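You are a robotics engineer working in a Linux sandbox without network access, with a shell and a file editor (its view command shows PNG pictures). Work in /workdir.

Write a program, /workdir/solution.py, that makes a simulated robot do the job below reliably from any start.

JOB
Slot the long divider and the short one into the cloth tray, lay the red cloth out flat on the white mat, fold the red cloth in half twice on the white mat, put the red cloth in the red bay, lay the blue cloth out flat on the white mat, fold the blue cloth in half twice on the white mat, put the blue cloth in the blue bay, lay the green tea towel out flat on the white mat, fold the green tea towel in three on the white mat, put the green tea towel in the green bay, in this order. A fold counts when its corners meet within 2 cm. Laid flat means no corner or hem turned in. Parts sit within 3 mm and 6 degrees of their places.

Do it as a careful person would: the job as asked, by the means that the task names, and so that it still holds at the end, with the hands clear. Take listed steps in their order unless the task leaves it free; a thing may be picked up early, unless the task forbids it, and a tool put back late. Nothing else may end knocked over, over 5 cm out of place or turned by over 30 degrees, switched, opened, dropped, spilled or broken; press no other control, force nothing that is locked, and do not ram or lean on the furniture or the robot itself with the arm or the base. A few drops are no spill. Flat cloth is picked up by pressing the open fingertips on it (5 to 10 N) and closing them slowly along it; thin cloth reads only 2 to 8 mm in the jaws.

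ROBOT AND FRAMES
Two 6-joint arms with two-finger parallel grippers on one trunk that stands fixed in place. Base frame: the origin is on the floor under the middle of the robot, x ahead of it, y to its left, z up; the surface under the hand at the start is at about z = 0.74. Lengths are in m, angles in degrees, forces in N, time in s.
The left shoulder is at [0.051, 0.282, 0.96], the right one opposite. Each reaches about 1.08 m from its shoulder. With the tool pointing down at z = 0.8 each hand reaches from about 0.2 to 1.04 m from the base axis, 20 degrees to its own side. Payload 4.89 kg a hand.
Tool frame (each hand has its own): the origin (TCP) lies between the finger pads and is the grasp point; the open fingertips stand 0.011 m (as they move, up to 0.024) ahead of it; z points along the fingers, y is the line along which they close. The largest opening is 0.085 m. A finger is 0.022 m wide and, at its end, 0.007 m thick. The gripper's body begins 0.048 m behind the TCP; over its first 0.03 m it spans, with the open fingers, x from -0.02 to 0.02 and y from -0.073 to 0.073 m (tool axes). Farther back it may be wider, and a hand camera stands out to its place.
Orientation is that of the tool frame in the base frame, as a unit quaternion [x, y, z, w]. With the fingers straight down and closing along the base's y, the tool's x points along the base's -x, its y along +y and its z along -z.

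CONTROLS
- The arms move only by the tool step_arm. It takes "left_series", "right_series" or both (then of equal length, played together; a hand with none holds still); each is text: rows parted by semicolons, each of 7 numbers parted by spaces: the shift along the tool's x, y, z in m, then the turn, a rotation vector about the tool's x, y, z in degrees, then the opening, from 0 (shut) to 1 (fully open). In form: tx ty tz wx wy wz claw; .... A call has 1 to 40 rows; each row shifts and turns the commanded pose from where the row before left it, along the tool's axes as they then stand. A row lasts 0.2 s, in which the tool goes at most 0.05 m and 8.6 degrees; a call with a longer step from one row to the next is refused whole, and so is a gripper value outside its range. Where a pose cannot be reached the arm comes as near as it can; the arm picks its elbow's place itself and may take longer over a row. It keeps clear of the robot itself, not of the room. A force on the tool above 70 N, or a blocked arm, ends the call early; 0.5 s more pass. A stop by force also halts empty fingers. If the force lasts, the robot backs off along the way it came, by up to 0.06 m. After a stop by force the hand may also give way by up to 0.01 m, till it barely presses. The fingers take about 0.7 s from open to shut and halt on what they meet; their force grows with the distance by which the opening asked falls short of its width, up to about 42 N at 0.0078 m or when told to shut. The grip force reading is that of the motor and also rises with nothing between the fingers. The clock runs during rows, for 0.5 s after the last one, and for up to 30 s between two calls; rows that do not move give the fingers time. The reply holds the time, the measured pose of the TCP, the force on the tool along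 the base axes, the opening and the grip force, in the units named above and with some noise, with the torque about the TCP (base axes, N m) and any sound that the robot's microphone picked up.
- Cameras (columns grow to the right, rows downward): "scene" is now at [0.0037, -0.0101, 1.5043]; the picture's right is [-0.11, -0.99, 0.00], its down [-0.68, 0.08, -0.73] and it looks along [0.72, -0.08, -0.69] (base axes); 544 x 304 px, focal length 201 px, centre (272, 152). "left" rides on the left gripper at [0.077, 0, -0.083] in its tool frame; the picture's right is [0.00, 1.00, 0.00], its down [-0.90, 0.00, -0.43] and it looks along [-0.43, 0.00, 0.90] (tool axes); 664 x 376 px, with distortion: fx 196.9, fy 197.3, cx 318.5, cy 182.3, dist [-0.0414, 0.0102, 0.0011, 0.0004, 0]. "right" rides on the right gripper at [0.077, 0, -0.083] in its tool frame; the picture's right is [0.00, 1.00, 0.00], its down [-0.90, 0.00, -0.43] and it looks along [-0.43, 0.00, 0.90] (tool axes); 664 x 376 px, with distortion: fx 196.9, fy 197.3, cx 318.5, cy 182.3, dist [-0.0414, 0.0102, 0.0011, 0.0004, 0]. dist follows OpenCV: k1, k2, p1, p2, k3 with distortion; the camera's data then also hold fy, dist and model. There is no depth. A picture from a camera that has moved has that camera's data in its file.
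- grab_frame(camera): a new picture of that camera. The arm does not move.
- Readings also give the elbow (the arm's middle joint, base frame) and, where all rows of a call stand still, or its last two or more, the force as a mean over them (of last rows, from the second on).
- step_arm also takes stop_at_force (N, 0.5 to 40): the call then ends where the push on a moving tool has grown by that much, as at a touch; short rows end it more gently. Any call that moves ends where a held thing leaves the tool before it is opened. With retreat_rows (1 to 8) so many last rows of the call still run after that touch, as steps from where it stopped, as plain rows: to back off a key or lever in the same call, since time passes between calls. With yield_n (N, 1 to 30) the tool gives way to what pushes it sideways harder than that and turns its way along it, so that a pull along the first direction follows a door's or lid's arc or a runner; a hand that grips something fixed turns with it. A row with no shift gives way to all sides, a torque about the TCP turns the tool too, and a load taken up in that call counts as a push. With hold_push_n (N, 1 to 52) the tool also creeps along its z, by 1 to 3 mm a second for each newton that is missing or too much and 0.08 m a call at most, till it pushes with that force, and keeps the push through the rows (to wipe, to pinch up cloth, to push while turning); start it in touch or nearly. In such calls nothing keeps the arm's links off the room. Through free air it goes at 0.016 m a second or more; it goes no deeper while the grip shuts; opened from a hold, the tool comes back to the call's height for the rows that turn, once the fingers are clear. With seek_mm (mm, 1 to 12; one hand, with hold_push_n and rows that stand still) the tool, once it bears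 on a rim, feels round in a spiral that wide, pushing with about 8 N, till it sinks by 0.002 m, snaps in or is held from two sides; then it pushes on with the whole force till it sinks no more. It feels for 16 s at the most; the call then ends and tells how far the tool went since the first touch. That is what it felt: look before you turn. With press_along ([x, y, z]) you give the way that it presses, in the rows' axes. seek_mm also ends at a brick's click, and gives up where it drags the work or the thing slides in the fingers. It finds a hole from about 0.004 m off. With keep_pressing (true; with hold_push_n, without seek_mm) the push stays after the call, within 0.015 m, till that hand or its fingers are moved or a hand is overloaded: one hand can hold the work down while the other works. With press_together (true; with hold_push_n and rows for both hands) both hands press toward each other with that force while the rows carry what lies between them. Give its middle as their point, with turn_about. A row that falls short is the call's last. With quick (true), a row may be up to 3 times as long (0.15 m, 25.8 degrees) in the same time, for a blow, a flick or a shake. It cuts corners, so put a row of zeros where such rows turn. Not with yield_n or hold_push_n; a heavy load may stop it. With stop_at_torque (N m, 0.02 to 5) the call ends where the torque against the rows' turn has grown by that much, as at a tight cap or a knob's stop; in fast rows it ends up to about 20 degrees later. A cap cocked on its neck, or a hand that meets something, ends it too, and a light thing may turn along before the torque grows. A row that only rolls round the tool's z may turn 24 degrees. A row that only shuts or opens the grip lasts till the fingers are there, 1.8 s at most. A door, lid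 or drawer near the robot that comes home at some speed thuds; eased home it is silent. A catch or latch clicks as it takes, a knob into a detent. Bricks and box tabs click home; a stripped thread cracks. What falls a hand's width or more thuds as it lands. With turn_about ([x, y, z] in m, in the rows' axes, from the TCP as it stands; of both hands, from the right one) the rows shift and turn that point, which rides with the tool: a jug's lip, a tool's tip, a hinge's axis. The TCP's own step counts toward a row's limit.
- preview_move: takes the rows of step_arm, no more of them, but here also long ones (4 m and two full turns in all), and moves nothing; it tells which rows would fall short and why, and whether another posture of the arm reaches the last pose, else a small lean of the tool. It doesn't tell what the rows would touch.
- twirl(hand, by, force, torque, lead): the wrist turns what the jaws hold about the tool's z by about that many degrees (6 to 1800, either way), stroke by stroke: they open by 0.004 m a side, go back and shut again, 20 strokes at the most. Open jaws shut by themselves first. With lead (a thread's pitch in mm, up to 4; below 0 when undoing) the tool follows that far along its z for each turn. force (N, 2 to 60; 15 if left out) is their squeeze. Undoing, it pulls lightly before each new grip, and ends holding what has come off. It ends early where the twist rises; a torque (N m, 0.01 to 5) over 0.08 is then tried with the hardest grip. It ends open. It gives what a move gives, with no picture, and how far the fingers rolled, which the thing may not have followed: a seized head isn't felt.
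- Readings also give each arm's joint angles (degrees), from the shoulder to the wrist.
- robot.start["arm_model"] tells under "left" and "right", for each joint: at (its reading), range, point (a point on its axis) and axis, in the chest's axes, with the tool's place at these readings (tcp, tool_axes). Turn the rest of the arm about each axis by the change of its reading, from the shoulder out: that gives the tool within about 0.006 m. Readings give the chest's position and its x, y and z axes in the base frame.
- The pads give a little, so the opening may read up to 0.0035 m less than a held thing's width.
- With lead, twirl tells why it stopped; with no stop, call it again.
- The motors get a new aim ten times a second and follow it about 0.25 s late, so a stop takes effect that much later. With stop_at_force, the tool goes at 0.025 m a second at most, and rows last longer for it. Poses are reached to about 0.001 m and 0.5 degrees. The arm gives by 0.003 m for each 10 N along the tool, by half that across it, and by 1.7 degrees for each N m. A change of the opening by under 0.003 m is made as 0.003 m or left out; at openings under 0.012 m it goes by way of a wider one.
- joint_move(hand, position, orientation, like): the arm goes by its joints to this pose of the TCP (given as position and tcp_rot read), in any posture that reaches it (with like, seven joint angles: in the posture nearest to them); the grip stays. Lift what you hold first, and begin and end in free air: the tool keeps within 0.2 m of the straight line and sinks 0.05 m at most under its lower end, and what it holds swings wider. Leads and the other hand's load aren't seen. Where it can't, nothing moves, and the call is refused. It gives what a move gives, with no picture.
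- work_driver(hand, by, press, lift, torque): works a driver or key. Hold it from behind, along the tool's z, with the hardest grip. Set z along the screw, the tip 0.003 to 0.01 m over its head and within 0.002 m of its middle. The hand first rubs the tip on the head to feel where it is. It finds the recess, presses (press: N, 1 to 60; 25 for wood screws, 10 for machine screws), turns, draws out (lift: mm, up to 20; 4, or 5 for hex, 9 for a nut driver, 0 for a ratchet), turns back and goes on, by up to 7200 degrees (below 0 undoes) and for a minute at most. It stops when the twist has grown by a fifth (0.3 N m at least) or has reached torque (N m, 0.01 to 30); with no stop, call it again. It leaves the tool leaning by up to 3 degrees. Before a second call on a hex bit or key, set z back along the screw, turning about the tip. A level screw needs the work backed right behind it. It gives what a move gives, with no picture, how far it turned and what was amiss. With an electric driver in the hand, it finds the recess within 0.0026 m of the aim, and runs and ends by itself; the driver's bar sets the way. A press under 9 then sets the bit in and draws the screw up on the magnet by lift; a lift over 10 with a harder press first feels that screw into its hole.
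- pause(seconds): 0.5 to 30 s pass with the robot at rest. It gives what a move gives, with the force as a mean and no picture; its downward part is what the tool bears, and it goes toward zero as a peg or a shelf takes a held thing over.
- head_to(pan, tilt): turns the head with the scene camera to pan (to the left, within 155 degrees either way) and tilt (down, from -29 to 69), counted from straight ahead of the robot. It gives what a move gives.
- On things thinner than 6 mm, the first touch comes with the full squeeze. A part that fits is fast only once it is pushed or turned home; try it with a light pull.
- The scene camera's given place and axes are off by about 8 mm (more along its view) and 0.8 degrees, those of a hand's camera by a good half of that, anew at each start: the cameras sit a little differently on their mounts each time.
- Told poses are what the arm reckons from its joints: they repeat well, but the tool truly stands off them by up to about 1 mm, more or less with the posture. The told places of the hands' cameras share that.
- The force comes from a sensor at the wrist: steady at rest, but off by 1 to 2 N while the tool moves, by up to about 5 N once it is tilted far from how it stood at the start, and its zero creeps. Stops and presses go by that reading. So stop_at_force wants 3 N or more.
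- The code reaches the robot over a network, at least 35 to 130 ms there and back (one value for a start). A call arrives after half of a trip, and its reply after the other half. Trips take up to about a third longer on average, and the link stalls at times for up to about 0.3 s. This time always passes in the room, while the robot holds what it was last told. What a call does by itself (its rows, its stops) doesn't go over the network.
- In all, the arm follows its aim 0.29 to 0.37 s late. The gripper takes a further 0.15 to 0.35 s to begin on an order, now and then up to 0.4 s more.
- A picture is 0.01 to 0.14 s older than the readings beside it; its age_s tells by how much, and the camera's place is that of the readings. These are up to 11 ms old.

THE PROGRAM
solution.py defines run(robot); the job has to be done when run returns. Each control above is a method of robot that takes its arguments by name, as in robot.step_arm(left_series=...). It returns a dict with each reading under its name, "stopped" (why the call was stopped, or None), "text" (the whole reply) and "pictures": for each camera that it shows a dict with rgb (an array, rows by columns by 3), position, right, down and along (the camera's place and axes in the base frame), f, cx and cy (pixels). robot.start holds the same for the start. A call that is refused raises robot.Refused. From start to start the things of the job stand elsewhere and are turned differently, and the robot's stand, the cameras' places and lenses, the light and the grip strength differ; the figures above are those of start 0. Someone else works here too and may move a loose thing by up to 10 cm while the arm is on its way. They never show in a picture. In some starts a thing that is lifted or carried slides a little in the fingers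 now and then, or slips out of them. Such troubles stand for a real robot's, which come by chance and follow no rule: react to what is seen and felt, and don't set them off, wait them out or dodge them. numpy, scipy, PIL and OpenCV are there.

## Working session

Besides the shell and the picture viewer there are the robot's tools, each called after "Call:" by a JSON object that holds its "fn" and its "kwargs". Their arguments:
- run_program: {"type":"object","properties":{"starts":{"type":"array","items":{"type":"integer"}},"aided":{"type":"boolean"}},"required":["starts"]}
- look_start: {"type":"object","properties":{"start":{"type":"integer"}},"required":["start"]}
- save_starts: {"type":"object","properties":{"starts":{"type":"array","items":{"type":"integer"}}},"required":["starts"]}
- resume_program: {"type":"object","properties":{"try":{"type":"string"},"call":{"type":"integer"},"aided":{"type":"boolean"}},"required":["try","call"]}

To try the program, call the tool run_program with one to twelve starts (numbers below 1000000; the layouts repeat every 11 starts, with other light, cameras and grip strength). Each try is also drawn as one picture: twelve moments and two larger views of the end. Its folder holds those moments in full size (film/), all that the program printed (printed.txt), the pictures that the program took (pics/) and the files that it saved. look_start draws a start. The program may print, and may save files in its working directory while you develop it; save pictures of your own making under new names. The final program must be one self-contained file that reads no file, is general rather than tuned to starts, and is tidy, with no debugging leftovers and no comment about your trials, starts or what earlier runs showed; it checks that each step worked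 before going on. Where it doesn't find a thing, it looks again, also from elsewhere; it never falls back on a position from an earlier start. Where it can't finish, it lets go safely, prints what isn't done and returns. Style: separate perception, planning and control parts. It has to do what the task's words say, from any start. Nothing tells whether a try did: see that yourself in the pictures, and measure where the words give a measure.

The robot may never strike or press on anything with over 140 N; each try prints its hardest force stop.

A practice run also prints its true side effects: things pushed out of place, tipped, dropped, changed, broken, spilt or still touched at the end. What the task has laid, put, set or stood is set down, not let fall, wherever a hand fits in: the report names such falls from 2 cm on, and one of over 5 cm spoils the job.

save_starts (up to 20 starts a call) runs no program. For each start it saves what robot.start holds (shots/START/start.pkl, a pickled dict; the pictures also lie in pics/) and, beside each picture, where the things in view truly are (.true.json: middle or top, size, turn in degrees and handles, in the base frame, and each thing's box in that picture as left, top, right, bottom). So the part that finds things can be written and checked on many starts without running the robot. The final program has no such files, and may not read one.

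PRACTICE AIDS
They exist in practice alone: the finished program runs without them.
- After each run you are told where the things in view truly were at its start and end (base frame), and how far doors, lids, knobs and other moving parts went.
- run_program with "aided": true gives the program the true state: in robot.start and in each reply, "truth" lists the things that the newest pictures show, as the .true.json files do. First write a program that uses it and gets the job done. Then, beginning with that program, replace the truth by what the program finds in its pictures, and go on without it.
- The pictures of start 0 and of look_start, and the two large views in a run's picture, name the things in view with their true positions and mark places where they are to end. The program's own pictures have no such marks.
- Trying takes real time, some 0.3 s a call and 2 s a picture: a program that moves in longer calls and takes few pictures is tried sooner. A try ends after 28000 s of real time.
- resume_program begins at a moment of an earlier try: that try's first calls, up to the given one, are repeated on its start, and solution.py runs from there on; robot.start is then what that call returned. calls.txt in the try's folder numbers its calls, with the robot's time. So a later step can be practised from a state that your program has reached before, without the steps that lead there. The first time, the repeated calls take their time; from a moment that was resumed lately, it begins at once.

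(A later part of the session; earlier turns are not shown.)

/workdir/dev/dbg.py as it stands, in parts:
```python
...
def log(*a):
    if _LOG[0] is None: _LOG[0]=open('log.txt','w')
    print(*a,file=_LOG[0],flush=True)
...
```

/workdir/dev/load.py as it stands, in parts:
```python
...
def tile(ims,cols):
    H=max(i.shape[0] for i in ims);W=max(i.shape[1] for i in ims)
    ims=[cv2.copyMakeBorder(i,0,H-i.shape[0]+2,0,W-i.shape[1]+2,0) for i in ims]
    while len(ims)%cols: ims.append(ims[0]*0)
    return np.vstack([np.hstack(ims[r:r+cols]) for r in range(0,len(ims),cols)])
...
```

Call:
{"fn": "run_program", "kwargs": {"starts": [0,1,2,3,4,5,6,7,8,9,10], "aided": true}}

```text
start 0: the program ran to its end; ended at 750 s after 244 calls; force stops 0; side effects: none; picture: runs/012_start0/film.png
truly, at the start (base frame, m): long divider middle [1.071, 0.129, 0.765], turned 50.0 degrees; short divider middle [0.936, 0.209, 0.771], turned -85.0 degrees; red cloth middle [0.74, 0.204, 0.755], its own corners [[0.727, 0.285, 0.741], [0.707, 0.188, 0.753], [0.7, 0.096, 0.743], [0.718, 0.15, 0.743]], 27% lying open; white mat top [0.74, -0.08, 0.742], turned -90.0 degrees; red bay top [0.692, -0.37, 0.744], turned -90.0 degrees; blue cloth middle [0.834, 0.211, 0.757], its own corners [[0.847, 0.188, 0.741], [0.799, 0.135, 0.75], [0.886, 0.243, 0.766], [0.883, 0.247, 0.741]], 18% lying open; blue bay top [0.692, -0.53, 0.744], turned -90.0 degrees; green tea towel middle [0.708, 0.374, 0.757], its own corners [[0.766, 0.448, 0.751], [0.744, 0.371, 0.741], [0.687, 0.29, 0.745], [0.659, 0.414, 0.741]], 21% lying open; green bay top [0.851, -0.45, 0.744], turned -90.0 degrees; divider stand middle [0.958, 0.21, 0.751], turned -85.0 degrees; cloth tray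 middle [0.77, -0.45, 0.757], turned -90.0 degrees; red tape gun middle [0.764, 0.554, 0.769], turned 10.0 degrees
truly, at the end (base frame, m): long divider middle [1.071, 0.129, 0.765], turned 50.0 degrees; short divider middle [0.936, 0.209, 0.771], turned -85.0 degrees; red cloth middle [0.695, -0.049, 0.746], its own corners [[0.633, 0.111, 0.751], [0.794, -0.048, 0.747], [0.657, -0.226, 0.748], [0.761, -0.042, 0.755]], 46% lying open; white mat top [0.74, -0.08, 0.742], turned -90.0 degrees; red bay top [0.692, -0.37, 0.744], turned -90.0 degrees; blue cloth middle [0.834, 0.211, 0.757], its own corners [[0.847, 0.188, 0.741], [0.799, 0.135, 0.75], [0.885, 0.243, 0.765], [0.883, 0.247, 0.741]], 18% lying open; blue bay top [0.692, -0.53, 0.744], turned -90.0 degrees; green tea towel middle [0.708, 0.374, 0.757], its own corners [[0.766, 0.448, 0.751], [0.744, 0.371, 0.741], [0.687, 0.29, 0.745], [0.659, 0.414, 0.741]], 21% lying open; green bay top [0.851, -0.45, 0.744], turned -90.0 degrees; cloth tray middle [0.77, -0.45, 0.757], turned -90.0 degrees; divider stand middle [0.958, 0.21, 0.751], turned -85.0 degrees

start 1: the program ran to its end; ended at 628 s after 215 calls; force stops 0; side effects: none; picture: runs/012_start1/film.png
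truly, at the start (base frame, m): long divider middle [1.021, 0.113, 0.771], turned -82.0 degrees; short divider middle [0.978, 0.106, 0.771], turned -82.0 degrees; red cloth middle [0.719, 0.118, 0.759], its own corners [[0.671, 0.212, 0.747], [0.681, 0.101, 0.744], [0.679, 0.032, 0.743], [0.71, 0.114, 0.79]], 24% lying open; white mat top [0.74, -0.13, 0.742], turned -90.0 degrees; red bay top [0.692, -0.42, 0.744], turned -90.0 degrees; blue cloth middle [0.812, 0.142, 0.76], its own corners [[0.848, 0.126, 0.741], [0.782, 0.069, 0.741], [0.808, 0.177, 0.77], [0.82, 0.241, 0.741]], 23% lying open; blue bay top [0.692, -0.58, 0.744], turned -90.0 degrees; green tea towel middle [0.673, 0.311, 0.755], its own corners [[0.715, 0.423, 0.741], [0.723, 0.301, 0.741], [0.711, 0.246, 0.741], [0.576, 0.334, 0.741]], 32% lying open; green bay top [0.851, -0.5, 0.744], turned -90.0 degrees; red tape gun middle [0.764, 0.504, 0.769], turned 10.0 degrees; divider stand middle [0.999, 0.11, 0.751], turned -82.0 degrees
truly, at the end (base frame, m): long divider middle [1.021, 0.113, 0.771], turned -82.0 degrees; short divider middle [0.977, 0.106, 0.771], turned -82.0 degrees; red cloth middle [0.782, -0.091, 0.756], its own corners [[0.672, -0.088, 0.757], [0.789, -0.217, 0.752], [0.703, -0.096, 0.76], [0.822, 0.053, 0.743]], 46% lying open; white mat top [0.74, -0.13, 0.742], turned -90.0 degrees; red bay top [0.692, -0.42, 0.744], turned -90.0 degrees; blue cloth middle [0.805, 0.148, 0.754], its own corners [[0.82, 0.126, 0.741], [0.735, 0.106, 0.741], [0.854, 0.177, 0.761], [0.831, 0.247, 0.741]], 27% lying open; green tea towel middle [0.773, -0.124, 0.75], its own corners [[0.9, -0.176, 0.742], [0.861, -0.225, 0.754], [0.642, -0.056, 0.748], [0.748, -0.086, 0.744]],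 37% lying open; green bay top [0.851, -0.5, 0.744], turned -90.0 degrees; divider stand middle [0.999, 0.11, 0.751], turned -82.0 degrees; cloth tray middle [0.77, -0.5, 0.757], turned -90.0 degrees

start 2: the program ran to its end; ended at 754 s after 263 calls; force stops 0; side effects: none; picture: runs/012_start2/film.png
truly, at the start (base frame, m): long divider middle [1.031, 0.042, 0.771], turned -63.0 degrees; short divider middle [0.992, 0.022, 0.771], turned -63.0 degrees; red cloth middle [0.696, 0.089, 0.758], its own corners [[0.679, 0.156, 0.741], [0.662, 0.058, 0.741], [0.71, -0.012, 0.743], [0.782, 0.037, 0.743]], 29% lying open; white mat top [0.74, -0.18, 0.742], turned -90.0 degrees; red bay top [0.692, -0.47, 0.744], turned -90.0 degrees; blue cloth middle [0.811, 0.104, 0.759], its own corners [[0.837, 0.093, 0.741], [0.747, 0.033, 0.741], [0.911, 0.165, 0.741], [0.812, 0.191, 0.741]], 33% lying open; blue bay top [0.692, -0.63, 0.744], turned -90.0 degrees; green tea towel middle [0.708, 0.274, 0.757], its own corners [[0.766, 0.348, 0.751], [0.744, 0.271, 0.741], [0.687, 0.19, 0.745], [0.659, 0.314, 0.741]], 21% lying open; green bay top [0.851, -0.55, 0.744], turned -90.0 degrees; red tape gun middle [0.764, 0.454, 0.769], turned 10.0 degrees; divider stand middle [1.011, 0.032, 0.751], turned -63.0 degrees; cloth tray middle [0.77, -0.55, 0.757], turned -90.0 degrees
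truly, at the end (base frame, m): long divider middle [1.031, 0.042, 0.771], turned -63.0 degrees; short divider middle [0.992, 0.022, 0.771], turned -63.0 degrees; red cloth middle [0.755, -0.103, 0.754], its own corners [[0.713, -0.18, 0.744], [0.796, -0.134, 0.764], [0.808, -0.185, 0.743], [0.752, -0.171, 0.743]], 29% lying open; white mat top [0.74, -0.18, 0.742], turned -90.0 degrees; red bay top [0.692, -0.47, 0.744], turned -90.0 degrees; blue cloth middle [0.811, 0.105, 0.759], its own corners [[0.837, 0.093, 0.741], [0.743, 0.036, 0.741], [0.911, 0.165, 0.741], [0.812, 0.191, 0.741]], 33% lying open; green tea towel middle [0.708, 0.274, 0.757], its own corners [[0.766, 0.348, 0.751], [0.744, 0.271, 0.741], [0.687, 0.19, 0.745], [0.659, 0.314, 0.741]], 21% lying open; green bay top [0.851, -0.55, 0.744], turned -90.0 degrees; divider stand middle [1.011, 0.032, 0.751], turned -63.0 degrees; red tape gun middle [0.764, 0.454, 0.769], turned 10.0 degrees; brown carton right bottom flap middle [0.648, 0.65, 0.746], turned to -0.0 degrees (shut 90.0, open 0.0); brown carton back bottom flap middle [0.644, 0.68, 0.753], turned to 0.0 degrees (shut 90.0, open 0.0)
truly, parts that move: brown carton right bottom flap turns from 90 (shut) to 0 (open) degrees: -0 at the start, -0 to -0 on the way, -0 at the end; brown carton back bottom flap turns from 90 (shut) to 0 (open) degrees: 0 at the start, 0 to 0 on the way, 0 at the end

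start 3: the program ran to its end; ended at 819 s after 267 calls; force stops 0; side effects: none; picture: runs/012_start3/film.png
truly, at the start (base frame, m): long divider middle [1.009, 0.194, 0.771], turned -65.0 degrees; short divider middle [0.969, 0.175, 0.771], turned -65.0 degrees; red cloth middle [0.712, 0.169, 0.758], its own corners [[0.68, 0.255, 0.741], [0.686, 0.144, 0.749], [0.688, 0.086, 0.743], [0.794, 0.113, 0.741]], 29% lying open; white mat top [0.74, -0.08, 0.742], turned -90.0 degrees; red bay top [0.692, -0.37, 0.744], turned -90.0 degrees; blue cloth middle [0.818, 0.21, 0.755], its own corners [[0.849, 0.194, 0.741], [0.799, 0.12, 0.764], [0.832, 0.149, 0.747], [0.861, 0.31, 0.741]], 31% lying open; blue bay top [0.692, -0.53, 0.744], turned -90.0 degrees; green tea towel middle [0.708, 0.374, 0.757], its own corners [[0.766, 0.448, 0.751], [0.744, 0.371, 0.741], [0.687, 0.29, 0.745], [0.659, 0.414, 0.741]], 21% lying open; red tape gun middle [0.764, 0.554, 0.769], turned 10.0 degrees
truly, at the end (base frame, m): long divider middle [1.009, 0.194, 0.771], turned -65.0 degrees; short divider middle [0.969, 0.175, 0.771], turned -65.0 degrees; red cloth middle [0.739, -0.018, 0.746], its own corners [[0.619, -0.139, 0.743], [0.854, -0.136, 0.743], [0.853, 0.097, 0.743], [0.625, 0.104, 0.743]], 90% lying open; white mat top [0.74, -0.08, 0.742], turned -90.0 degrees; red bay top [0.692, -0.37, 0.744], turned -90.0 degrees; blue cloth middle [0.817, 0.209, 0.755], its own corners [[0.848, 0.193, 0.742], [0.801, 0.101, 0.743], [0.832, 0.148, 0.747], [0.861, 0.31, 0.741]], 33% lying open; green tea towel middle [0.708, 0.374, 0.757], its own corners [[0.766, 0.448, 0.751], [0.744, 0.371, 0.741], [0.687, 0.29, 0.745], [0.659, 0.414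, 0.741]], 21% lying open; green bay top [0.851, -0.45, 0.744], turned -90.0 degrees; divider stand middle [0.989, 0.185, 0.751], turned -65.0 degrees; cloth tray middle [0.77, -0.45, 0.757], turned -90.0 degrees

start 4: the program ran to its end; ended at 638 s after 219 calls; force stops 0; side effects: none; picture: runs/012_start4/film.png
truly, at the start (base frame, m): long divider middle [0.964, 0.29, 0.765], turned -94.0 degrees; short divider middle [1.058, 0.19, 0.771], turned -108.0 degrees; red cloth middle [0.724, 0.211, 0.756], its own corners [[0.654, 0.31, 0.741], [0.669, 0.197, 0.744], [0.707, 0.13, 0.743], [0.776, 0.168, 0.741]], 29% lying open; white mat top [0.74, -0.03, 0.742], turned -90.0 degrees; red bay top [0.692, -0.32, 0.744], turned -90.0 degrees; blue cloth middle [0.834, 0.261, 0.757], its own corners [[0.847, 0.238, 0.741], [0.8, 0.185, 0.749], [0.885, 0.293, 0.766], [0.883, 0.297, 0.741]], 18% lying open; blue bay top [0.692, -0.48, 0.744], turned -90.0 degrees; green tea towel middle [0.668, 0.404, 0.755], its own corners [[0.723, 0.518, 0.741], [0.706, 0.408, 0.741], [0.713, 0.331, 0.745], [0.593, 0.381, 0.741]], 30% lying open; green bay top [0.851, -0.4, 0.744], turned -90.0 degrees; red tape gun middle [0.764, 0.604, 0.769], turned 10.0 degrees; cloth tray middle [0.77, -0.4, 0.757], turned -90.0 degrees
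truly, at the end (base frame, m): long divider middle [0.964, 0.29, 0.765], turned -94.0 degrees; short divider middle [1.058, 0.19, 0.771], turned -108.0 degrees; red cloth middle [0.771, -0.032, 0.753], its own corners [[0.691, -0.025, 0.747], [0.765, 0.036, 0.744], [0.697, 0.005, 0.743], [0.72, -0.025, 0.754]], 28% lying open; white mat top [0.74, -0.03, 0.742], turned -90.0 degrees; red bay top [0.692, -0.32, 0.744], turned -90.0 degrees; blue cloth middle [0.834, 0.261, 0.757], its own corners [[0.847, 0.238, 0.741], [0.799, 0.185, 0.75], [0.885, 0.293, 0.765], [0.883, 0.297, 0.741]], 18% lying open; blue bay top [0.692, -0.48, 0.744], turned -90.0 degrees; green tea towel middle [0.668, 0.404, 0.755], its own corners [[0.723, 0.518, 0.741], [0.706, 0.408, 0.741], [0.713, 0.331, 0.745], [0.593, 0.381, 0.741]], 30% lying open; green bay top [0.851, -0.4, 0.744], turned -90.0 degrees; divider stand middle [1.079, 0.184, 0.751], turned -108.0 degrees; cloth tray middle [0.77, -0.4, 0.757], turned -90.0 degrees

start 5: the program ran to its end; ended at 799 s after 283 calls; force stops 0; side effects: none; picture: runs/012_start5/film.png
truly, at the start (base frame, m): long divider middle [0.984, 0.158, 0.771], turned -92.0 degrees; short divider middle [0.94, 0.16, 0.771], turned -92.0 degrees; red cloth middle [0.719, 0.172, 0.759], its own corners [[0.639, 0.229, 0.741], [0.685, 0.151, 0.741], [0.685, 0.099, 0.743], [0.734, 0.131, 0.786]], 20% lying open; white mat top [0.74, -0.08, 0.742], turned -90.0 degrees; red bay top [0.692, -0.37, 0.744], turned -90.0 degrees; blue cloth middle [0.825, 0.197, 0.759], its own corners [[0.859, 0.17, 0.741], [0.796, 0.126, 0.741], [0.876, 0.153, 0.771], [0.856, 0.305, 0.741]], 31% lying open; blue bay top [0.692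, -0.53, 0.744], turned -90.0 degrees; green tea towel middle [0.745, 0.355, 0.757], its own corners [[0.807, 0.461, 0.741], [0.788, 0.353, 0.741], [0.783, 0.287, 0.743], [0.66, 0.357, 0.741]], 28% lying open; green bay top [0.851, -0.45, 0.744], turned -90.0 degrees; red tape gun middle [0.764, 0.554, 0.769], turned 10.0 degrees; cloth tray middle [0.77, -0.45, 0.757], turned -90.0 degrees; divider stand middle [0.962, 0.159, 0.751], turned -92.0 degrees
truly, at the end (base frame, m): long divider middle [0.984, 0.158, 0.771], turned -92.0 degrees; short divider middle [0.94, 0.16, 0.771], turned -92.0 degrees; red cloth middle [0.784, -0.047, 0.747], its own corners [[0.807, 0.12, 0.758], [0.667, -0.061, 0.752], [0.826, -0.223, 0.75], [0.695, -0.026, 0.745]], 51% lying open; white mat top [0.74, -0.08, 0.742], turned -90.0 degrees; red bay top [0.692, -0.37, 0.744], turned -90.0 degrees; blue cloth middle [0.821, 0.193, 0.754], its own corners [[0.852, 0.159, 0.741], [0.804, 0.121, 0.741], [0.886, 0.145, 0.746], [0.852, 0.307, 0.741]], 34% lying open; green tea towel middle [0.745, 0.355, 0.757], its own corners [[0.807, 0.461, 0.741], [0.788, 0.353, 0.741], [0.783, 0.287, 0.743], [0.66, 0.357, 0.741]], 28% lying open; green bay top [0.851, -0.45, 0.744], turned -90.0 degrees; divider stand middle [0.962, 0.159, 0.751], turned -92.0 degrees; cloth tray middle [0.77, -0.45, 0.757], turned -90.0 degrees

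start 6: the program ran to its end; ended at 684 s after 227 calls; force stops 0; side effects: none; picture: runs/012_start6/film.png
truly, at the start (base frame, m): long divider middle [1.056, -0.154, 0.765], turned 84.0 degrees; short divider middle [0.937, 0.006, 0.771], turned -97.0 degrees; red cloth middle [0.71, -0.022, 0.757], its own corners [[0.688, 0.043, 0.741], [0.663, -0.018, 0.741], [0.669, -0.131, 0.743], [0.793, -0.049, 0.747]], 33% lying open; white mat top [0.74, -0.28, 0.742], turned -90.0 degrees; red bay top [0.692, -0.57, 0.744], turned -90.0 degrees; blue cloth middle [0.834, 0.011, 0.757], its own corners [[0.847, -0.012, 0.741], [0.799, -0.065, 0.75], [0.886, 0.043, 0.766], [0.883, 0.047, 0.741]], 18% lying open; blue bay top [0.692, -0.73, 0.744], turned -90.0 degrees; green tea towel middle [0.674, 0.149, 0.757], its own corners [[0.725, 0.248, 0.741], [0.712, 0.147, 0.741], [0.717, 0.071, 0.746], [0.559, 0.171, 0.739]], 30% lying open; green bay top [0.851, -0.65, 0.744], turned -90.0 degrees; cloth tray middle [0.77, -0.65, 0.757], turned -90.0 degrees; red tape gun middle [0.764, 0.354, 0.769], turned 10.0 degrees; divider stand middle [0.959, 0.004, 0.751], turned -97.0 degrees
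truly, at the end (base frame, m): long divider middle [1.056, -0.154, 0.765], turned 84.0 degrees; short divider middle [0.937, 0.006, 0.771], turned -97.0 degrees; red cloth middle [0.76, -0.22, 0.753], its own corners [[0.645, -0.162, 0.754], [0.663, -0.325, 0.752], [0.847, -0.345, 0.746], [0.847, -0.107, 0.743]], 72% lying open; white mat top [0.74, -0.28, 0.742], turned -90.0 degrees; red bay top [0.692, -0.57, 0.744], turned -90.0 degrees; blue cloth middle [0.833, 0.011, 0.757], its own corners [[0.847, -0.012, 0.741], [0.794, -0.063, 0.749], [0.888, 0.042, 0.766], [0.883, 0.047, 0.741]], 19% lying open; blue bay top [0.692, -0.73, 0.744], turned -90.0 degrees; green tea towel middle [0.673, -0.209, 0.756], its own corners [[0.767, -0.183, 0.743], [0.673, -0.164, 0.744], [0.619, -0.139, 0.743], [0.605, -0.161, 0.757]], 20% lying open; green bay top [0.851, -0.65, 0.744], turned -90.0 degrees; divider stand middle [0.959, 0.004, 0.751], turned -97.0 degrees; cloth tray middle [0.77, -0.65, 0.757], turned -90.0 degrees
truly, parts that move: brown carton right bottom flap turns from 90 (shut) to 0 (open) degrees: -0 at the start, -0 to -0 on the way, -0 at the end; brown carton back bottom flap turns from 90 (shut) to 0 (open) degrees: 0 at the start, 0 to 0 on the way, 0 at the end; brown carton right wall turns from 90 (shut) to 0 (open) degrees: 2 at the start, 2 to 2 on the way, 2 at the end; brown carton back wall turns from 90 (shut) to 0 (open) degrees: 178 at the start, 178 to 178 on the way, 178 at the end

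start 7: the program ran to its end; ended at 755 s after 246 calls; force stops 0; side effects: none; picture: runs/012_start7/film.png
truly, at the start (base frame, m): long divider middle [1.073, 0.195, 0.765], turned 78.0 degrees; short divider middle [0.93, 0.202, 0.771], turned -92.0 degrees; red cloth middle [0.732, 0.199, 0.759], its own corners [[0.698, 0.301, 0.741], [0.682, 0.187, 0.745], [0.708, 0.09, 0.743], [0.753, 0.208, 0.795]], 26% lying open; white mat top [0.74, -0.08, 0.742], turned -90.0 degrees; red bay top [0.692, -0.37, 0.744], turned -90.0 degrees; blue cloth middle [0.834, 0.211, 0.757], its own corners [[0.847, 0.188, 0.741], [0.799, 0.135, 0.75], [0.885, 0.243, 0.766], [0.883, 0.247, 0.741]], 18% lying open; blue bay top [0.692, -0.53, 0.744], turned -90.0 degrees; green tea towel middle [0.708, 0.374, 0.757], its own corners [[0.766, 0.448, 0.751], [0.744, 0.371, 0.741], [0.686, 0.29, 0.748], [0.659, 0.414, 0.741]], 21% lying open; green bay top [0.851, -0.45, 0.744], turned -90.0 degrees
truly, at the end (base frame, m): long divider middle [1.073, 0.195, 0.765], turned 78.0 degrees; short divider middle [0.93, 0.202, 0.771], turned -92.0 degrees; red cloth middle [0.734, -0.043, 0.75], its own corners [[0.692, -0.151, 0.751], [0.83, -0.135, 0.744], [0.858, 0.054, 0.749], [0.63, 0.066, 0.743]], 67% lying open; white mat top [0.74, -0.08, 0.742], turned -90.0 degrees; red bay top [0.692, -0.37, 0.744], turned -90.0 degrees; blue cloth middle [0.834, 0.211, 0.757], its own corners [[0.847, 0.188, 0.741], [0.8, 0.135, 0.75], [0.887, 0.242, 0.766], [0.883, 0.247, 0.741]], 18% lying open; green tea towel middle [0.708, 0.374, 0.757], its own corners [[0.766, 0.448, 0.751], [0.744, 0.371, 0.741], [0.687, 0.29, 0.745], [0.659, 0.414, 0.741]],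 21% lying open; green bay top [0.851, -0.45, 0.744], turned -90.0 degrees; divider stand middle [0.952, 0.202, 0.751], turned -92.0 degrees; cloth tray middle [0.77, -0.45, 0.757], turned -90.0 degrees

start 8: the program ran to its end; ended at 768 s after 276 calls; force stops 0; side effects: none; picture: runs/012_start8/film.png
truly, at the start (base frame, m): long divider middle [1.109, 0.263, 0.765], turned -86.0 degrees; short divider middle [0.933, 0.28, 0.771], turned -90.0 degrees; red cloth middle [0.724, 0.215, 0.757], its own corners [[0.718, 0.293, 0.741], [0.666, 0.246, 0.746], [0.695, 0.102, 0.743], [0.747, 0.192, 0.786]], 32% lying open; white mat top [0.74, -0.03, 0.742], turned -90.0 degrees; red bay top [0.692, -0.32, 0.744], turned -90.0 degrees; blue cloth middle [0.834, 0.261, 0.757], its own corners [[0.847, 0.238, 0.741], [0.799, 0.185, 0.75], [0.886, 0.293, 0.766], [0.883, 0.297, 0.741]], 18% lying open; blue bay top [0.692, -0.48, 0.744], turned -90.0 degrees; green tea towel middle [0.651, 0.398, 0.754], its own corners [[0.726, 0.495, 0.741], [0.696, 0.396, 0.741], [0.686, 0.339, 0.741], [0.591, 0.402, 0.741]], 31% lying open; green bay top [0.851, -0.4, 0.744], turned -90.0 degrees
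truly, at the end (base frame, m): long divider middle [1.109, 0.263, 0.765], turned -86.0 degrees; short divider middle [0.933, 0.28, 0.771], turned -90.0 degrees; red cloth middle [0.711, -0.019, 0.749], its own corners [[0.851, -0.12, 0.745], [0.639, -0.109, 0.743], [0.591, 0.096, 0.755], [0.762, 0.021, 0.763]], 58% lying open; white mat top [0.74, -0.03, 0.742], turned -90.0 degrees; red bay top [0.692, -0.32, 0.744], turned -90.0 degrees; blue cloth middle [0.834, 0.261, 0.757], its own corners [[0.847, 0.238, 0.741], [0.798, 0.185, 0.75], [0.887, 0.293, 0.765], [0.883, 0.298, 0.741]], 18% lying open; blue bay top [0.692, -0.48, 0.744], turned -90.0 degrees; green tea towel middle [0.651, 0.398, 0.754], its own corners [[0.726, 0.495, 0.741], [0.696, 0.396, 0.741], [0.686, 0.339, 0.741], [0.591, 0.402, 0.741]], 31% lying open; green bay top [0.851, -0.4, 0.744], turned -90.0 degrees; cloth tray middle [0.77, -0.4, 0.757], turned -90.0 degrees; divider stand middle [0.955, 0.28, 0.751], turned -90.0 degrees

start 9: the program ran to its end; ended at 785 s after 277 calls; force stops 1, the hardest at 70 N; side effects: none; picture: runs/012_start9/film.png
truly, at the start (base frame, m): long divider middle [0.978, -0.108, 0.771], turned -81.0 degrees; short divider middle [0.935, -0.114, 0.771], turned -81.0 degrees; red cloth middle [0.714, -0.136, 0.758], its own corners [[0.706, -0.046, 0.741], [0.668, -0.136, 0.743], [0.642, -0.228, 0.745], [0.762, -0.203, 0.755]], 32% lying open; white mat top [0.74, -0.38, 0.742], turned -90.0 degrees; red bay top [0.692, -0.67, 0.744], turned -90.0 degrees; blue cloth middle [0.808, -0.114, 0.756], its own corners [[0.84, -0.118, 0.742], [0.772, -0.189, 0.741], [0.868, -0.154, 0.746], [0.822, 0.001, 0.741]], 29%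 lying open; blue bay top [0.692, -0.83, 0.744], turned -90.0 degrees; green tea towel middle [0.708, 0.074, 0.757], its own corners [[0.766, 0.148, 0.751], [0.744, 0.071, 0.741], [0.687, -0.01, 0.745], [0.659, 0.114, 0.741]], 21% lying open; green bay top [0.851, -0.75, 0.744], turned -90.0 degrees; red tape gun middle [0.764, 0.254, 0.769], turned 10.0 degrees
truly, at the end (base frame, m): long divider middle [0.978, -0.108, 0.771], turned -81.0 degrees; short divider middle [0.935, -0.114, 0.771], turned -81.0 degrees; red cloth middle [0.704, -0.405, 0.754], its own corners [[0.64, -0.447, 0.746], [0.643, -0.333, 0.743], [0.821, -0.458, 0.754], [0.654, -0.497, 0.743]], 40% lying open; white mat top [0.74, -0.38, 0.742], turned -90.0 degrees; red bay top [0.692, -0.67, 0.744], turned -90.0 degrees; blue cloth middle [0.807, -0.114, 0.756], its own corners [[0.84, -0.12, 0.742], [0.766, -0.186, 0.741], [0.876, -0.153, 0.742], [0.822, 0.001, 0.741]], 30% lying open; blue bay top [0.692, -0.83, 0.744], turned -90.0 degrees; green tea towel middle [0.708, 0.074, 0.757], its own corners [[0.766, 0.148, 0.751], [0.744, 0.071, 0.741], [0.687, -0.01, 0.745], [0.659, 0.114, 0.741]], 21% lying open; green bay top [0.851, -0.75, 0.744], turned -90.0 degrees; divider stand middle [0.957, -0.111, 0.751], turned -81.0 degrees; cloth tray middle [0.77, -0.75, 0.757], turned -90.0 degrees
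truly, parts that move: brown carton right bottom flap turns from 90 (shut) to 0 (open) degrees: -0 at the start, -0 to -0 on the way, -0 at the end; brown carton back bottom flap turns from 90 (shut) to 0 (open) degrees: 0 at the start, 0 to 0 on the way, 0 at the end; brown carton right wall turns from 90 (shut) to 0 (open) degrees: 2 at the start, 2 to 2 on the way, 2 at the end; brown carton back wall turns from 90 (shut) to 0 (open) degrees: 178 at the start, 178 to 178 on the way, 178 at the end; brown carton front bottom flap turns from 90 (shut) to 0 (open) degrees: 0 at the start, 0 to 0 on the way, 0 at the end; brown carton left bottom flap turns from 90 (shut) to 0 (open) degrees: 0 at the start, 0 to 0 on the way, 0 at the end; brown carton back top flap turns from 90 (shut) to 0 (open) degrees: 0 at the start, 0 to 0 on the way, 0 at the end

start 10: the program ran to its end; ended at 775 s after 260 calls; force stops 0; side effects: none; picture: runs/012_start10/film.png
truly, at the start (base frame, m): long divider middle [1.098, 0.28, 0.765], turned -104.0 degrees; short divider middle [0.93, 0.21, 0.771], turned -93.0 degrees; red cloth middle [0.737, 0.203, 0.758], its own corners [[0.707, 0.264, 0.741], [0.702, 0.155, 0.751], [0.731, 0.088, 0.743], [0.716, 0.186, 0.781]], 25% lying open; white mat top [0.74, -0.08, 0.742], turned -90.0 degrees; red bay top [0.692, -0.37, 0.744], turned -90.0 degrees; blue cloth middle [0.834, 0.211, 0.757], its own corners [[0.847, 0.188, 0.741], [0.799, 0.135, 0.75], [0.886, 0.243, 0.766], [0.883, 0.247, 0.741]], 18% lying open; blue bay top [0.692, -0.53, 0.744], turned -90.0 degrees; green tea towel middle [0.708, 0.374, 0.757], its own corners [[0.766, 0.448, 0.751], [0.744, 0.371, 0.741], [0.687, 0.29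, 0.745], [0.659, 0.414, 0.741]], 21% lying open; green bay top [0.851, -0.45, 0.744], turned -90.0 degrees
truly, at the end (base frame, m): long divider middle [1.098, 0.28, 0.765], turned -104.0 degrees; short divider middle [0.93, 0.21, 0.771], turned -93.0 degrees; red cloth middle [0.794, -0.017, 0.751], its own corners [[0.776, -0.151, 0.755], [0.774, 0.03, 0.743], [0.744, 0.077, 0.749], [0.798, -0.142, 0.76]], 28% lying open; white mat top [0.74, -0.08, 0.742], turned -90.0 degrees; red bay top [0.692, -0.37, 0.744], turned -90.0 degrees; blue cloth middle [0.834, 0.211, 0.757], its own corners [[0.847, 0.188, 0.741], [0.798, 0.135, 0.75], [0.886, 0.242, 0.766], [0.883, 0.247, 0.741]], 18% lying open; green tea towel middle [0.708, 0.374, 0.757], its own corners [[0.766, 0.448, 0.751], [0.744, 0.371, 0.741], [0.687, 0.29, 0.745], [0.659, 0.414, 0.741]], 21% lying open; green bay top [0.851, -0.45, 0.744], turned -90.0 degrees; divider stand middle [0.952, 0.209, 0.751], turned -93.0 degrees; cloth tray middle [0.77, -0.45, 0.757], turned -90.0 degrees
```

```bash
cd /workdir; grep -h survey runs/012_start*/log.txt | sed 's/np.float64//g; s/array//g' | sed -E 's/([0-9]\.[0-9]{4})[0-9]+/\1/g; s/\{.name[^}]*\}//' | cut -c1-260; cat > dev/sum.sh <<'E'
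#!/bin/bash
for d in $(ls -d runs/$1_start* | sort -V); do echo -n "$(basename $d | cut -d t -f3): "; grep -v '^\[' $d/log.txt | awk '/ plan /{printf "%s(%s,d%s)",$2,$3,$9} /release/{printf "%s ",substr($2,1,2)} /\* (view|fold1|fold2|stowed)/{printf " %s ",$5} /^real/{printf "| %ds",$2} /^[A-Za-z.]*(Error|Setback)/{printf "%s ",$0}'; echo; done
E
dev/sum.sh 012
```

```text
  survey Bench(mat=([ 0.738, -0.078]), yaw=(0.2037), mat_size=([0.289, 0.379]), mat_z=(0.7420), edge_x=(0.5704))  {'left': (([ 0.223, -5.049,  2.679]), ([ 0.15 ,  0.646, -0.127])), 'right': (([-0.916,  2.022, -3.753]), ([0.215, 0.333, 0.05 ]))}
  survey Bench(mat=([ 0.741, -0.129]), yaw=(-1.1432), mat_size=([0.288, 0.378]), mat_z=(0.7419), edge_x=(0.5728))  {'left': (([ 1.912, -1.892,  2.284]), ([ 0.408, -0.558,  0.407])), 'right': (([ 2.999,  2.97 , -3.722]), ([-0.485, -0.485,  1.067]))}
  survey Bench(mat=([ 0.74, -0.08]), yaw=(0.1305), mat_size=([0.289, 0.379]), mat_z=(0.7419), edge_x=(0.5724))  {'left': (([  1.429, -11.589,   4.744]), ([-0.399,  0.207, -0.305])), 'right': (([3.914, 3.9  , 0.177]), ([-0.643,  0.098, -0.008]))}
  survey Bench(mat=([ 0.74 , -0.179]), yaw=(0.7152), mat_size=([0.292, 0.383]), mat_z=(0.7394), edge_x=(0.5724))  {'left': (([-9.234,  0.816, -7.214]), ([-0.372,  0.357, -0.482])), 'right': (([ -4.602,   4.616, -12.397]), ([-0.017, -0.029,  0.061]))}
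  survey Bench(mat=([ 0.74 , -0.079]), yaw=(0.1025), mat_size=([0.289, 0.379]), mat_z=(0.7424), edge_x=(0.5716))  {'left': (([-1.844,  0.425, -0.592]), ([0.331, 0.32 , 0.114])), 'right': (([ 0.457, -5.865, -6.828]), ([-0.299,  0.209, -0.506]))}
  survey Bench(mat=([ 0.741, -0.029]), yaw=(0.4385), mat_size=([0.29 , 0.381]), mat_z=(0.7420), edge_x=(0.5732))  {'left': (([ 0.005,  2.999, -4.759]), ([ 0.261,  0.075, -0.347])), 'right': (([-2.297,  1.11 ,  0.916]), ([-0.264,  0.089, -0.673]))}
  survey Bench(mat=([ 0.739, -0.081]), yaw=(-0.3610), mat_size=([0.288, 0.378]), mat_z=(0.7424), edge_x=(0.5706))  {'left': (([0.197, 0.589, 6.088]), ([-0.566, -0.206,  0.566])), 'right': (([-4.129,  1.423, -8.397]), ([0.025, 0.11 , 0.467]))}
  survey Bench(mat=([ 0.74 , -0.281]), yaw=(-0.3601), mat_size=([0.289, 0.379]), mat_z=(0.7418), edge_x=(0.5722))  {'left': (([ 4.963,  4.604, -6.289]), ([ 0.326, -0.232,  0.217])), 'right': (([ 0.056,  2.741, -6.353]), ([-0.154,  0.295,  0.55 ]))}
  survey Bench(mat=([ 0.739, -0.079]), yaw=(-0.4664), mat_size=([0.289, 0.379]), mat_z=(0.7399), edge_x=(0.5714))  {'left': (([-0.823,  5.255,  1.072]), ([0.015, 0.175, 0.403])), 'right': (([ 5.027, -0.706,  3.277]), ([-0.457, -0.163,  0.474]))}
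  survey Bench(mat=([ 0.739, -0.03 ]), yaw=(-0.1753), mat_size=([0.289, 0.378]), mat_z=(0.7426), edge_x=(0.5710))  {'left': (([-2.086,  3.94 ,  0.359]), ([-0.801,  0.224,  0.296])), 'right': (([ 1.888,  2.881, -8.816]), ([-0.521,  0.174,  0.202]))}
  survey Bench(mat=([ 0.741, -0.38 ]), yaw=(-0.0555), mat_size=([0.292, 0.382]), mat_z=(0.7410), edge_x=(0.5734))  {'left': (([ 1.586,  0.579, -0.697]), ([ 0.1  , -0.672,  0.054])), 'right': (([ 2.664,  6.062, -4.385]), ([-0.412, -0.102,  0.344]))}
0:  0.27 one(0.5,d-90)pl  0.45 ends(0.39,d0)pl  0.49 part(0.96,d-180)pr  0.5 part(0.77,d-180)pl  0.47 part(0.5,d90)ba  0.47 ends(0.41,d0)pl  0.48 ends(0.24,d-180)pl  0.5 ends(0.24,d0)pl  0.47 ends(0.15,d0)pl  0.45 ends(0.14,d0)pl  0.42 ends(0.11,d0)pl  0.43 ends(0.11,d-180)pl  0.43 ends(0.18,d-180)pl  0.45 ends(0.18,d-180)pl  0.46 part(0.29,d0)pl  0.66 hem(0.65,d0) 0.71 part(0.67,d90)pr  0.86 ends(0.41,d0)pl  0.49 part(0.52,d-180)pr  0.49 hem(1.55,d-180)hi  0.48 ends(0.31,d-180)pl | 1905s
1:  0.24 one(0.47,d-91)pl  0.42 part(0.17,d179)pl  0.42 ends(0.21,d-1)pl  0.36 one(0.08,d89)pl  0.3 one(0.1,d89)pl  0.26 one(0.06,d89)pl  0.3 part(0.3,d179)pr  0.27 part(0.57,d179)pr  0.34 one(0.16,d-91) 0.23 one(0.09,d-91)pl  0.35 one(0.06,d-91)pl  0.31 ends(0.11,d-1)pl  0.49 ends(0.1,d-1)pl  0.53 hem(0.19,d179)pr  0.34 part(0.19,d89)pl  0.62 part(0.56,d179)pl  0.44 one(0.1,d89)pl  0.36 ends(0.36,d-1)pl | 1984s
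2:  0.29 one(0.34,d-89)pl  0.38 ends(0.39,d1)pl  0.63 hem(1.95,d-179)pl  0.85 hem(2.16,d-179)pr  0.4 ends(0.3,d91)pl  0.51 hem(1.13,d1)pr  0.91 hem(0.94,d-179)pr  0.94 crease(f1,d1)pl  0.53 crease(f2/0.5/0.015,d91)pl  0.28 edge(st/0.5/0.00,d91)pl  0.27  0.27 part(0.22,d1)hi  0.3 part(0.4,d-179)hi  0.25 one(0.49,d-89)pl  0.5 hem(0.41,d1)pl  0.5 part(0.22,d61)ba  0.53 hem(2.32,d-179)ba  0.91 hem(2.06,d-179)pl  0.88 hem(1.59,d1)hi  0.95 crease(f1,d1)pl  0.5 crease(f2/0.75/0.035,d91)pl  0.26 edge(st/0.5/0.00,d91)pl  0.27  0.27 part(0.2,d1)ba  0.28 one(0.18,d91)pl | 1962s
3:  0.29 one(0.39,d-90)pl  0.38 part(0.51,d-180)ba  0.68 hem(3.39,d0)pl  0.68 hem(1.78,d-180) 0.7 hem(1.4,d-180) 0.71 hem(0.94,d-180) 0.71 part(1.01,d-180) 0.72 hem(1.58,d-180) 0.71 part(0.68,d-180) 0.72 ends(0.44,d0)pl  0.38 part(0.33,d150)ba  0.76 part(0.44,d0)pr  0.84 part(0.55,d90)pr  0.8 hem(2.62,d0)pl  0.93 hem(2.55,d-180)pl  0.89 hem(1.32,d-180)hi  0.9 part(1.02,d-180)pl  0.8 part(0.59,d-150)pl  0.83 part(0.48,d0)ba  0.81 hem(0.69,d-90)pl  0.88 part(0.52,d-180)hi  0.89 hem(2.57,d0)hi  0.5 hem(1.16,d0)pr  0.92 part(0.65,d0)pr  0.93 part(0.79,d-180)pl  0.91 hem(2.41,d0)ba | 1956s
4:  0.29 one(0.41,d-90)pl  0.38 part(0.53,d0)ba  0.82 hem(3.04,d-180)pr  0.9 hem(2.31,d90)hi  0.9 hem(1.76,d-180)hi  0.95 crease(f1,d0)pl  0.51 crease(f2/0.5/0.015,d90)pl  0.26 edge(st/0.65/0.00,d90)pl  0.26  0.26 part(0.64,d-150)pl  0.26 part(0.61,d-180)hi  0.26 part(0.3,d-180)pr  0.26 one(0.2,d-90)pl  0.25 part(0.36,d0)pl  0.25 part(0.36,d-180)pl  0.25 part(0.51,d0)ba  0.24 part(0.27,d-180)ba  0.26 one(0.2,d-90)pl  0.27 part(0.44,d0)pr  0.25 part(0.37,d0)ba | 1953s
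5:  0.2 one(0.46,d90)pl  0.46 part(0.92,d180)pl  0.69 hem(2.68,d0)pl  0.9 hem(2.61,d180)pr  0.94 crease(f1,d0)pl  0.49 crease(f2/1.0/0.035,d90)pl  0.24 edge(st/0.5/0.03,d90)pl  0.24  0.24 one(0.21,d-90)pl  0.49 hem(2.01,d180)hi  0.55 hem(1.9,d180)hi  0.48 part(0.63,d0)hi  0.69 part(0.67,d180)pr  0.83 hem(1.88,d-90)pr  0.91 hem(1.84,d180)pr  0.95 crease(f1,d0)pl  0.49 crease(f2/1.0/0.035,d90)pl  0.26 edge(st/0.5/0.00,d90)pl  0.26  0.26 part(0.32,d-90)pl  0.49 hem(1.26,d180)ba  0.94 crease(f1,d0)pl  0.52 crease(f2/1.0/0.035,d90)pl  0.26 edge(st/0.65/0.03,d90)pl  0.25  0.25 one(0.21,d-90)pl  0.42 ends(0.42,d0)pl | 1929s
6:  0.33 one(0.51,d-90)pl  0.45 part(0.17,d0)pl  0.68 part(0.58,d180)hi  0.64 part(0.43,d180)pl  0.63 part(0.24,d-90)pr  0.82 part(0.39,d180)hi  0.8 part(0.32,d180)hi  0.46 part(0.22,d-150)pr  0.41 one(0.09,d-90)pl  0.43 part(0.12,d180)ba  0.76 part(0.15,d180)hi  0.43 ends(0.17,d0)pl  0.51 one(0.1,d-90)pl  0.46 hem(0.43,d0)pr  0.62 part(0.8,d180)hi  0.66 part(0.44,d0)ba  0.69 part(0.53,d90)hi  0.66 hem(1.5,d0)ba  0.75 hem(1.66,d0)hi  0.69 hem(1.15,d0)hi | 1973s
7:  0.26 one(0.46,d-90)pl  0.33 ends(0.4,d180)pl  0.4 ends(0.33,d0)pl  0.38 part(0.73,d180)pr  0.53 hem(1.76,d180)ba  0.61 part(0.69,d180)pr  0.6 part(0.52,d180)hi  0.57 part(0.6,d0)ba  0.9 hem(3.59,d180)pl  0.9 hem(1.83,d0)ba  0.45 hem(1.13,d0) 0.46 part(0.99,d0)ba  0.62 part(0.69,d0)pl  0.56 ends(0.43,d0)pl  0.46 part(0.17,d180)pl  0.48 part(0.39,d180)pl  0.48 part(0.57,d180)ba  0.49 ends(0.43,d180)pl  0.51 part(0.58,d0)pr  0.9 hem(2.85,d180)hi  0.94 crease(f1,d0)pl  0.37  0.37 part(0.81,d180)pl | 1919s
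8:  0.32 one(0.51,d-90)pl  0.51 part(0.95,d180)hi  0.62 part(0.74,d90)hi  0.8 hem(3.21,d-90)ba  0.95 crease(f1,d0)pl  0.51 crease(f2/0.5/0.015,d90)pl  0.28 edge(st/0.65/0.00,d90)pl  0.26  0.26 one(0.22,d90)pl  0.26 part(0.21,d180)pl  0.22 part(0.38,d180)pl  0.24 part(0.47,d180)pr  0.24 one(0.19,d90)pl  0.42 ends(0.42,d180)pl  0.47 part(0.44,d0)hi  0.45 ends(0.31,d0)pl  0.36 ends(0.22,d0)pl  0.33 part(0.32,d180)hi  0.56 hem(0.84,d0)ba  0.72 hem(1.14,d0)hi  0.77 part(0.6,d180)ba  0.77 hem(1.18,d0)pl  0.49 ends(0.42,d0)pl  0.46 ends(0.32,d0)pl  0.44 part(0.56,d180)hi | 1929s
9:  0.32 one(0.48,d-90)pl  0.49 ends(0.4,d180)pl  0.48 ends(0.33,d180)pl  0.49 part(0.88,d0) 0.48 part(0.65,d0)pl  0.33 part(0.26,d-90) 0.37 ends(0.25,d0)pl  0.32 one(0.16,d90) 0.31 ends(0.23,d60)pl  0.46 part(0.29,d180)ba  0.31 part(0.54,d0) 0.41 one(0.17,d-90) 0.41 part(0.52,d-150)pl  0.41 one(0.12,d-90) 0.42 part(0.16,d-150) 0.24 one(0.11,d-90) 0.28 part(0.33,d0)pr  0.31 ends(0.18,d0)pl  0.38 ends(0.18,d0)pl  0.39 one(0.14,d90) 0.33 one(0.1,d90) 0.35 ends(0.18,d-150)pl  0.56 part(0.99,d-90)ba  0.4 part(0.27,d0)hi  0.34 hem(0.63,d0)pr | 2024s
10:  0.25 one(0.42,d-90)pl  0.46 ends(0.43,d-180)pl  0.45 ends(0.31,d-180)pl  0.45 ends(0.23,d-180)pl  0.45 ends(0.17,d-180)pl  0.46 ends(0.18,d-180)pl  0.44 ends(0.17,d-180)pl  0.45 ends(0.18,d0)pl  0.49 part(0.5,d-180)pl  0.68 hem(2.08,d0)hi  0.94 crease(f1,d0)pl  0.5 crease(f2/1.0/0.035,d90)pl  0.27 edge(st/0.5/0.03,d90)pl  0.27  0.27 one(0.16,d90)pl  0.27 part(0.2,d-180)ba  0.24 part(0.53,d-180)ba  0.23 one(0.12,d-90)pl  0.32 ends(0.32,d0)pl  0.3 part(0.53,d-180)hi  0.31 part(0.57,d-180)hi  0.3 part(0.42,d0)hi  0.4 ends(0.39,d0)pl | 1976s
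```

```bash
cd /workdir; cat > dev/seq.py <<'E'
# seq.py RUN SIZE COLS start:first:last ...   (drawn rounds)
import sys
exec(open('/workdir/dev/load.py').read())
run,size,cols=sys.argv[1],int(sys.argv[2]),int(sys.argv[3]); ims=[]
for a in sys.argv[4:]:
    s,i,j=map(int,a.split(':'))
    row=[cv2.resize(cv2.imread(f),(size,size),interpolation=cv2.INTER_AREA) for f in sorted(glob.glob(f'/workdir/runs/{run}_start{s}/d*.png'))[i:j]]
    ims+=row+[row[0]*0]*(-len(row)%cols)
cv2.imwrite('/workdir/v/a.png',tile(ims,cols))
E
python3 dev/seq.py 012 248 8 2:7:11 2:20:24 4:5:9 5:4:8 5:15:19 5:21:25 8:4:8 10:10:14 >/dev/null; python3 - <<'E'
exec(open('/workdir/dev/load.py').read())
ims=[]
for s,i in ((2,7),(2,20),(4,5),(5,4),(5,15),(5,21),(8,4),(10,10)):
    for f in sorted(glob.glob(f'/workdir/runs/012_start{s}/d*.png'))[i:i+4]: ims.append(cv2.resize(cv2.imread(f)[50:-10,30:-30],(248,248),interpolation=cv2.INTER_AREA))
cv2.imwrite('/workdir/v/a.png',tile(ims,8))
E
grep -hE '\* (fold1|fold2|stowed)' runs/012_start{2,4,5,7,8,10}/log.txt | awk '{print $2,$5,$(NF-5),$(NF-4),$(NF-3),$(NF-2),$NF}'
```

```text
fold1 0.53 [0.245 0.037 0.24 0.041] 0.757
fold2 0.28 [0.066 0.035 0.053 0.023] 0.768
stowed 0.27 [0.043 0.032 0.041 0.021] 0.77
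fold1 0.5 [0.245 0.01 0.236 0.017] 0.759
fold2 0.26 0.015 0.034 0.01 ] 0.768
stowed 0.27 [0.019 0.026 0.04 0.005] 0.767
fold1 0.51 [0.01 0.245 0.021 0.239] 0.767
fold2 0.26 [0.042 0.094 0.023 0.044] 0.78
stowed 0.26 [0.012 0.01 0.023 0.016] 0.776
fold1 0.49 [0.235 0.012 0.248 0.006] 0.756
fold2 0.24 [0.045 0.002 0.021 0.031] 0.787
stowed 0.24 [0.063 0.003 0.024 0.045] 0.789
fold1 0.49 [0.238 0.021 0.243 0.011] 0.766
fold2 0.26 [0.018 0.027 0.019 0.037] 0.778
stowed 0.26 [0.011 0.035 0.013 0.017] 0.773
fold1 0.52 [0.239 0.028 0.244 0.019] 0.764
fold2 0.26 [0.003 0.031 0.014 0.019] 0.772
stowed 0.25 [0.006 0.031 0.017 0.014] 0.777
fold1 0.37 [0.095 0.107 0.201 0.229] 0.774
fold1 0.51 [0.021 0.24 0.01 0.247] 0.766
fold2 0.28 [0.029 0.022 0.018 0.006] 0.769
stowed 0.26 [0.018 0.012 0.018 0.007] 0.768
fold1 0.5 [0.245 0.013 0.239 0.026] 0.758
fold2 0.27 0.047 0.035 0.03 ] 0.772
stowed 0.27 [0.014 0.033 0.026 0.034] 0.774
```

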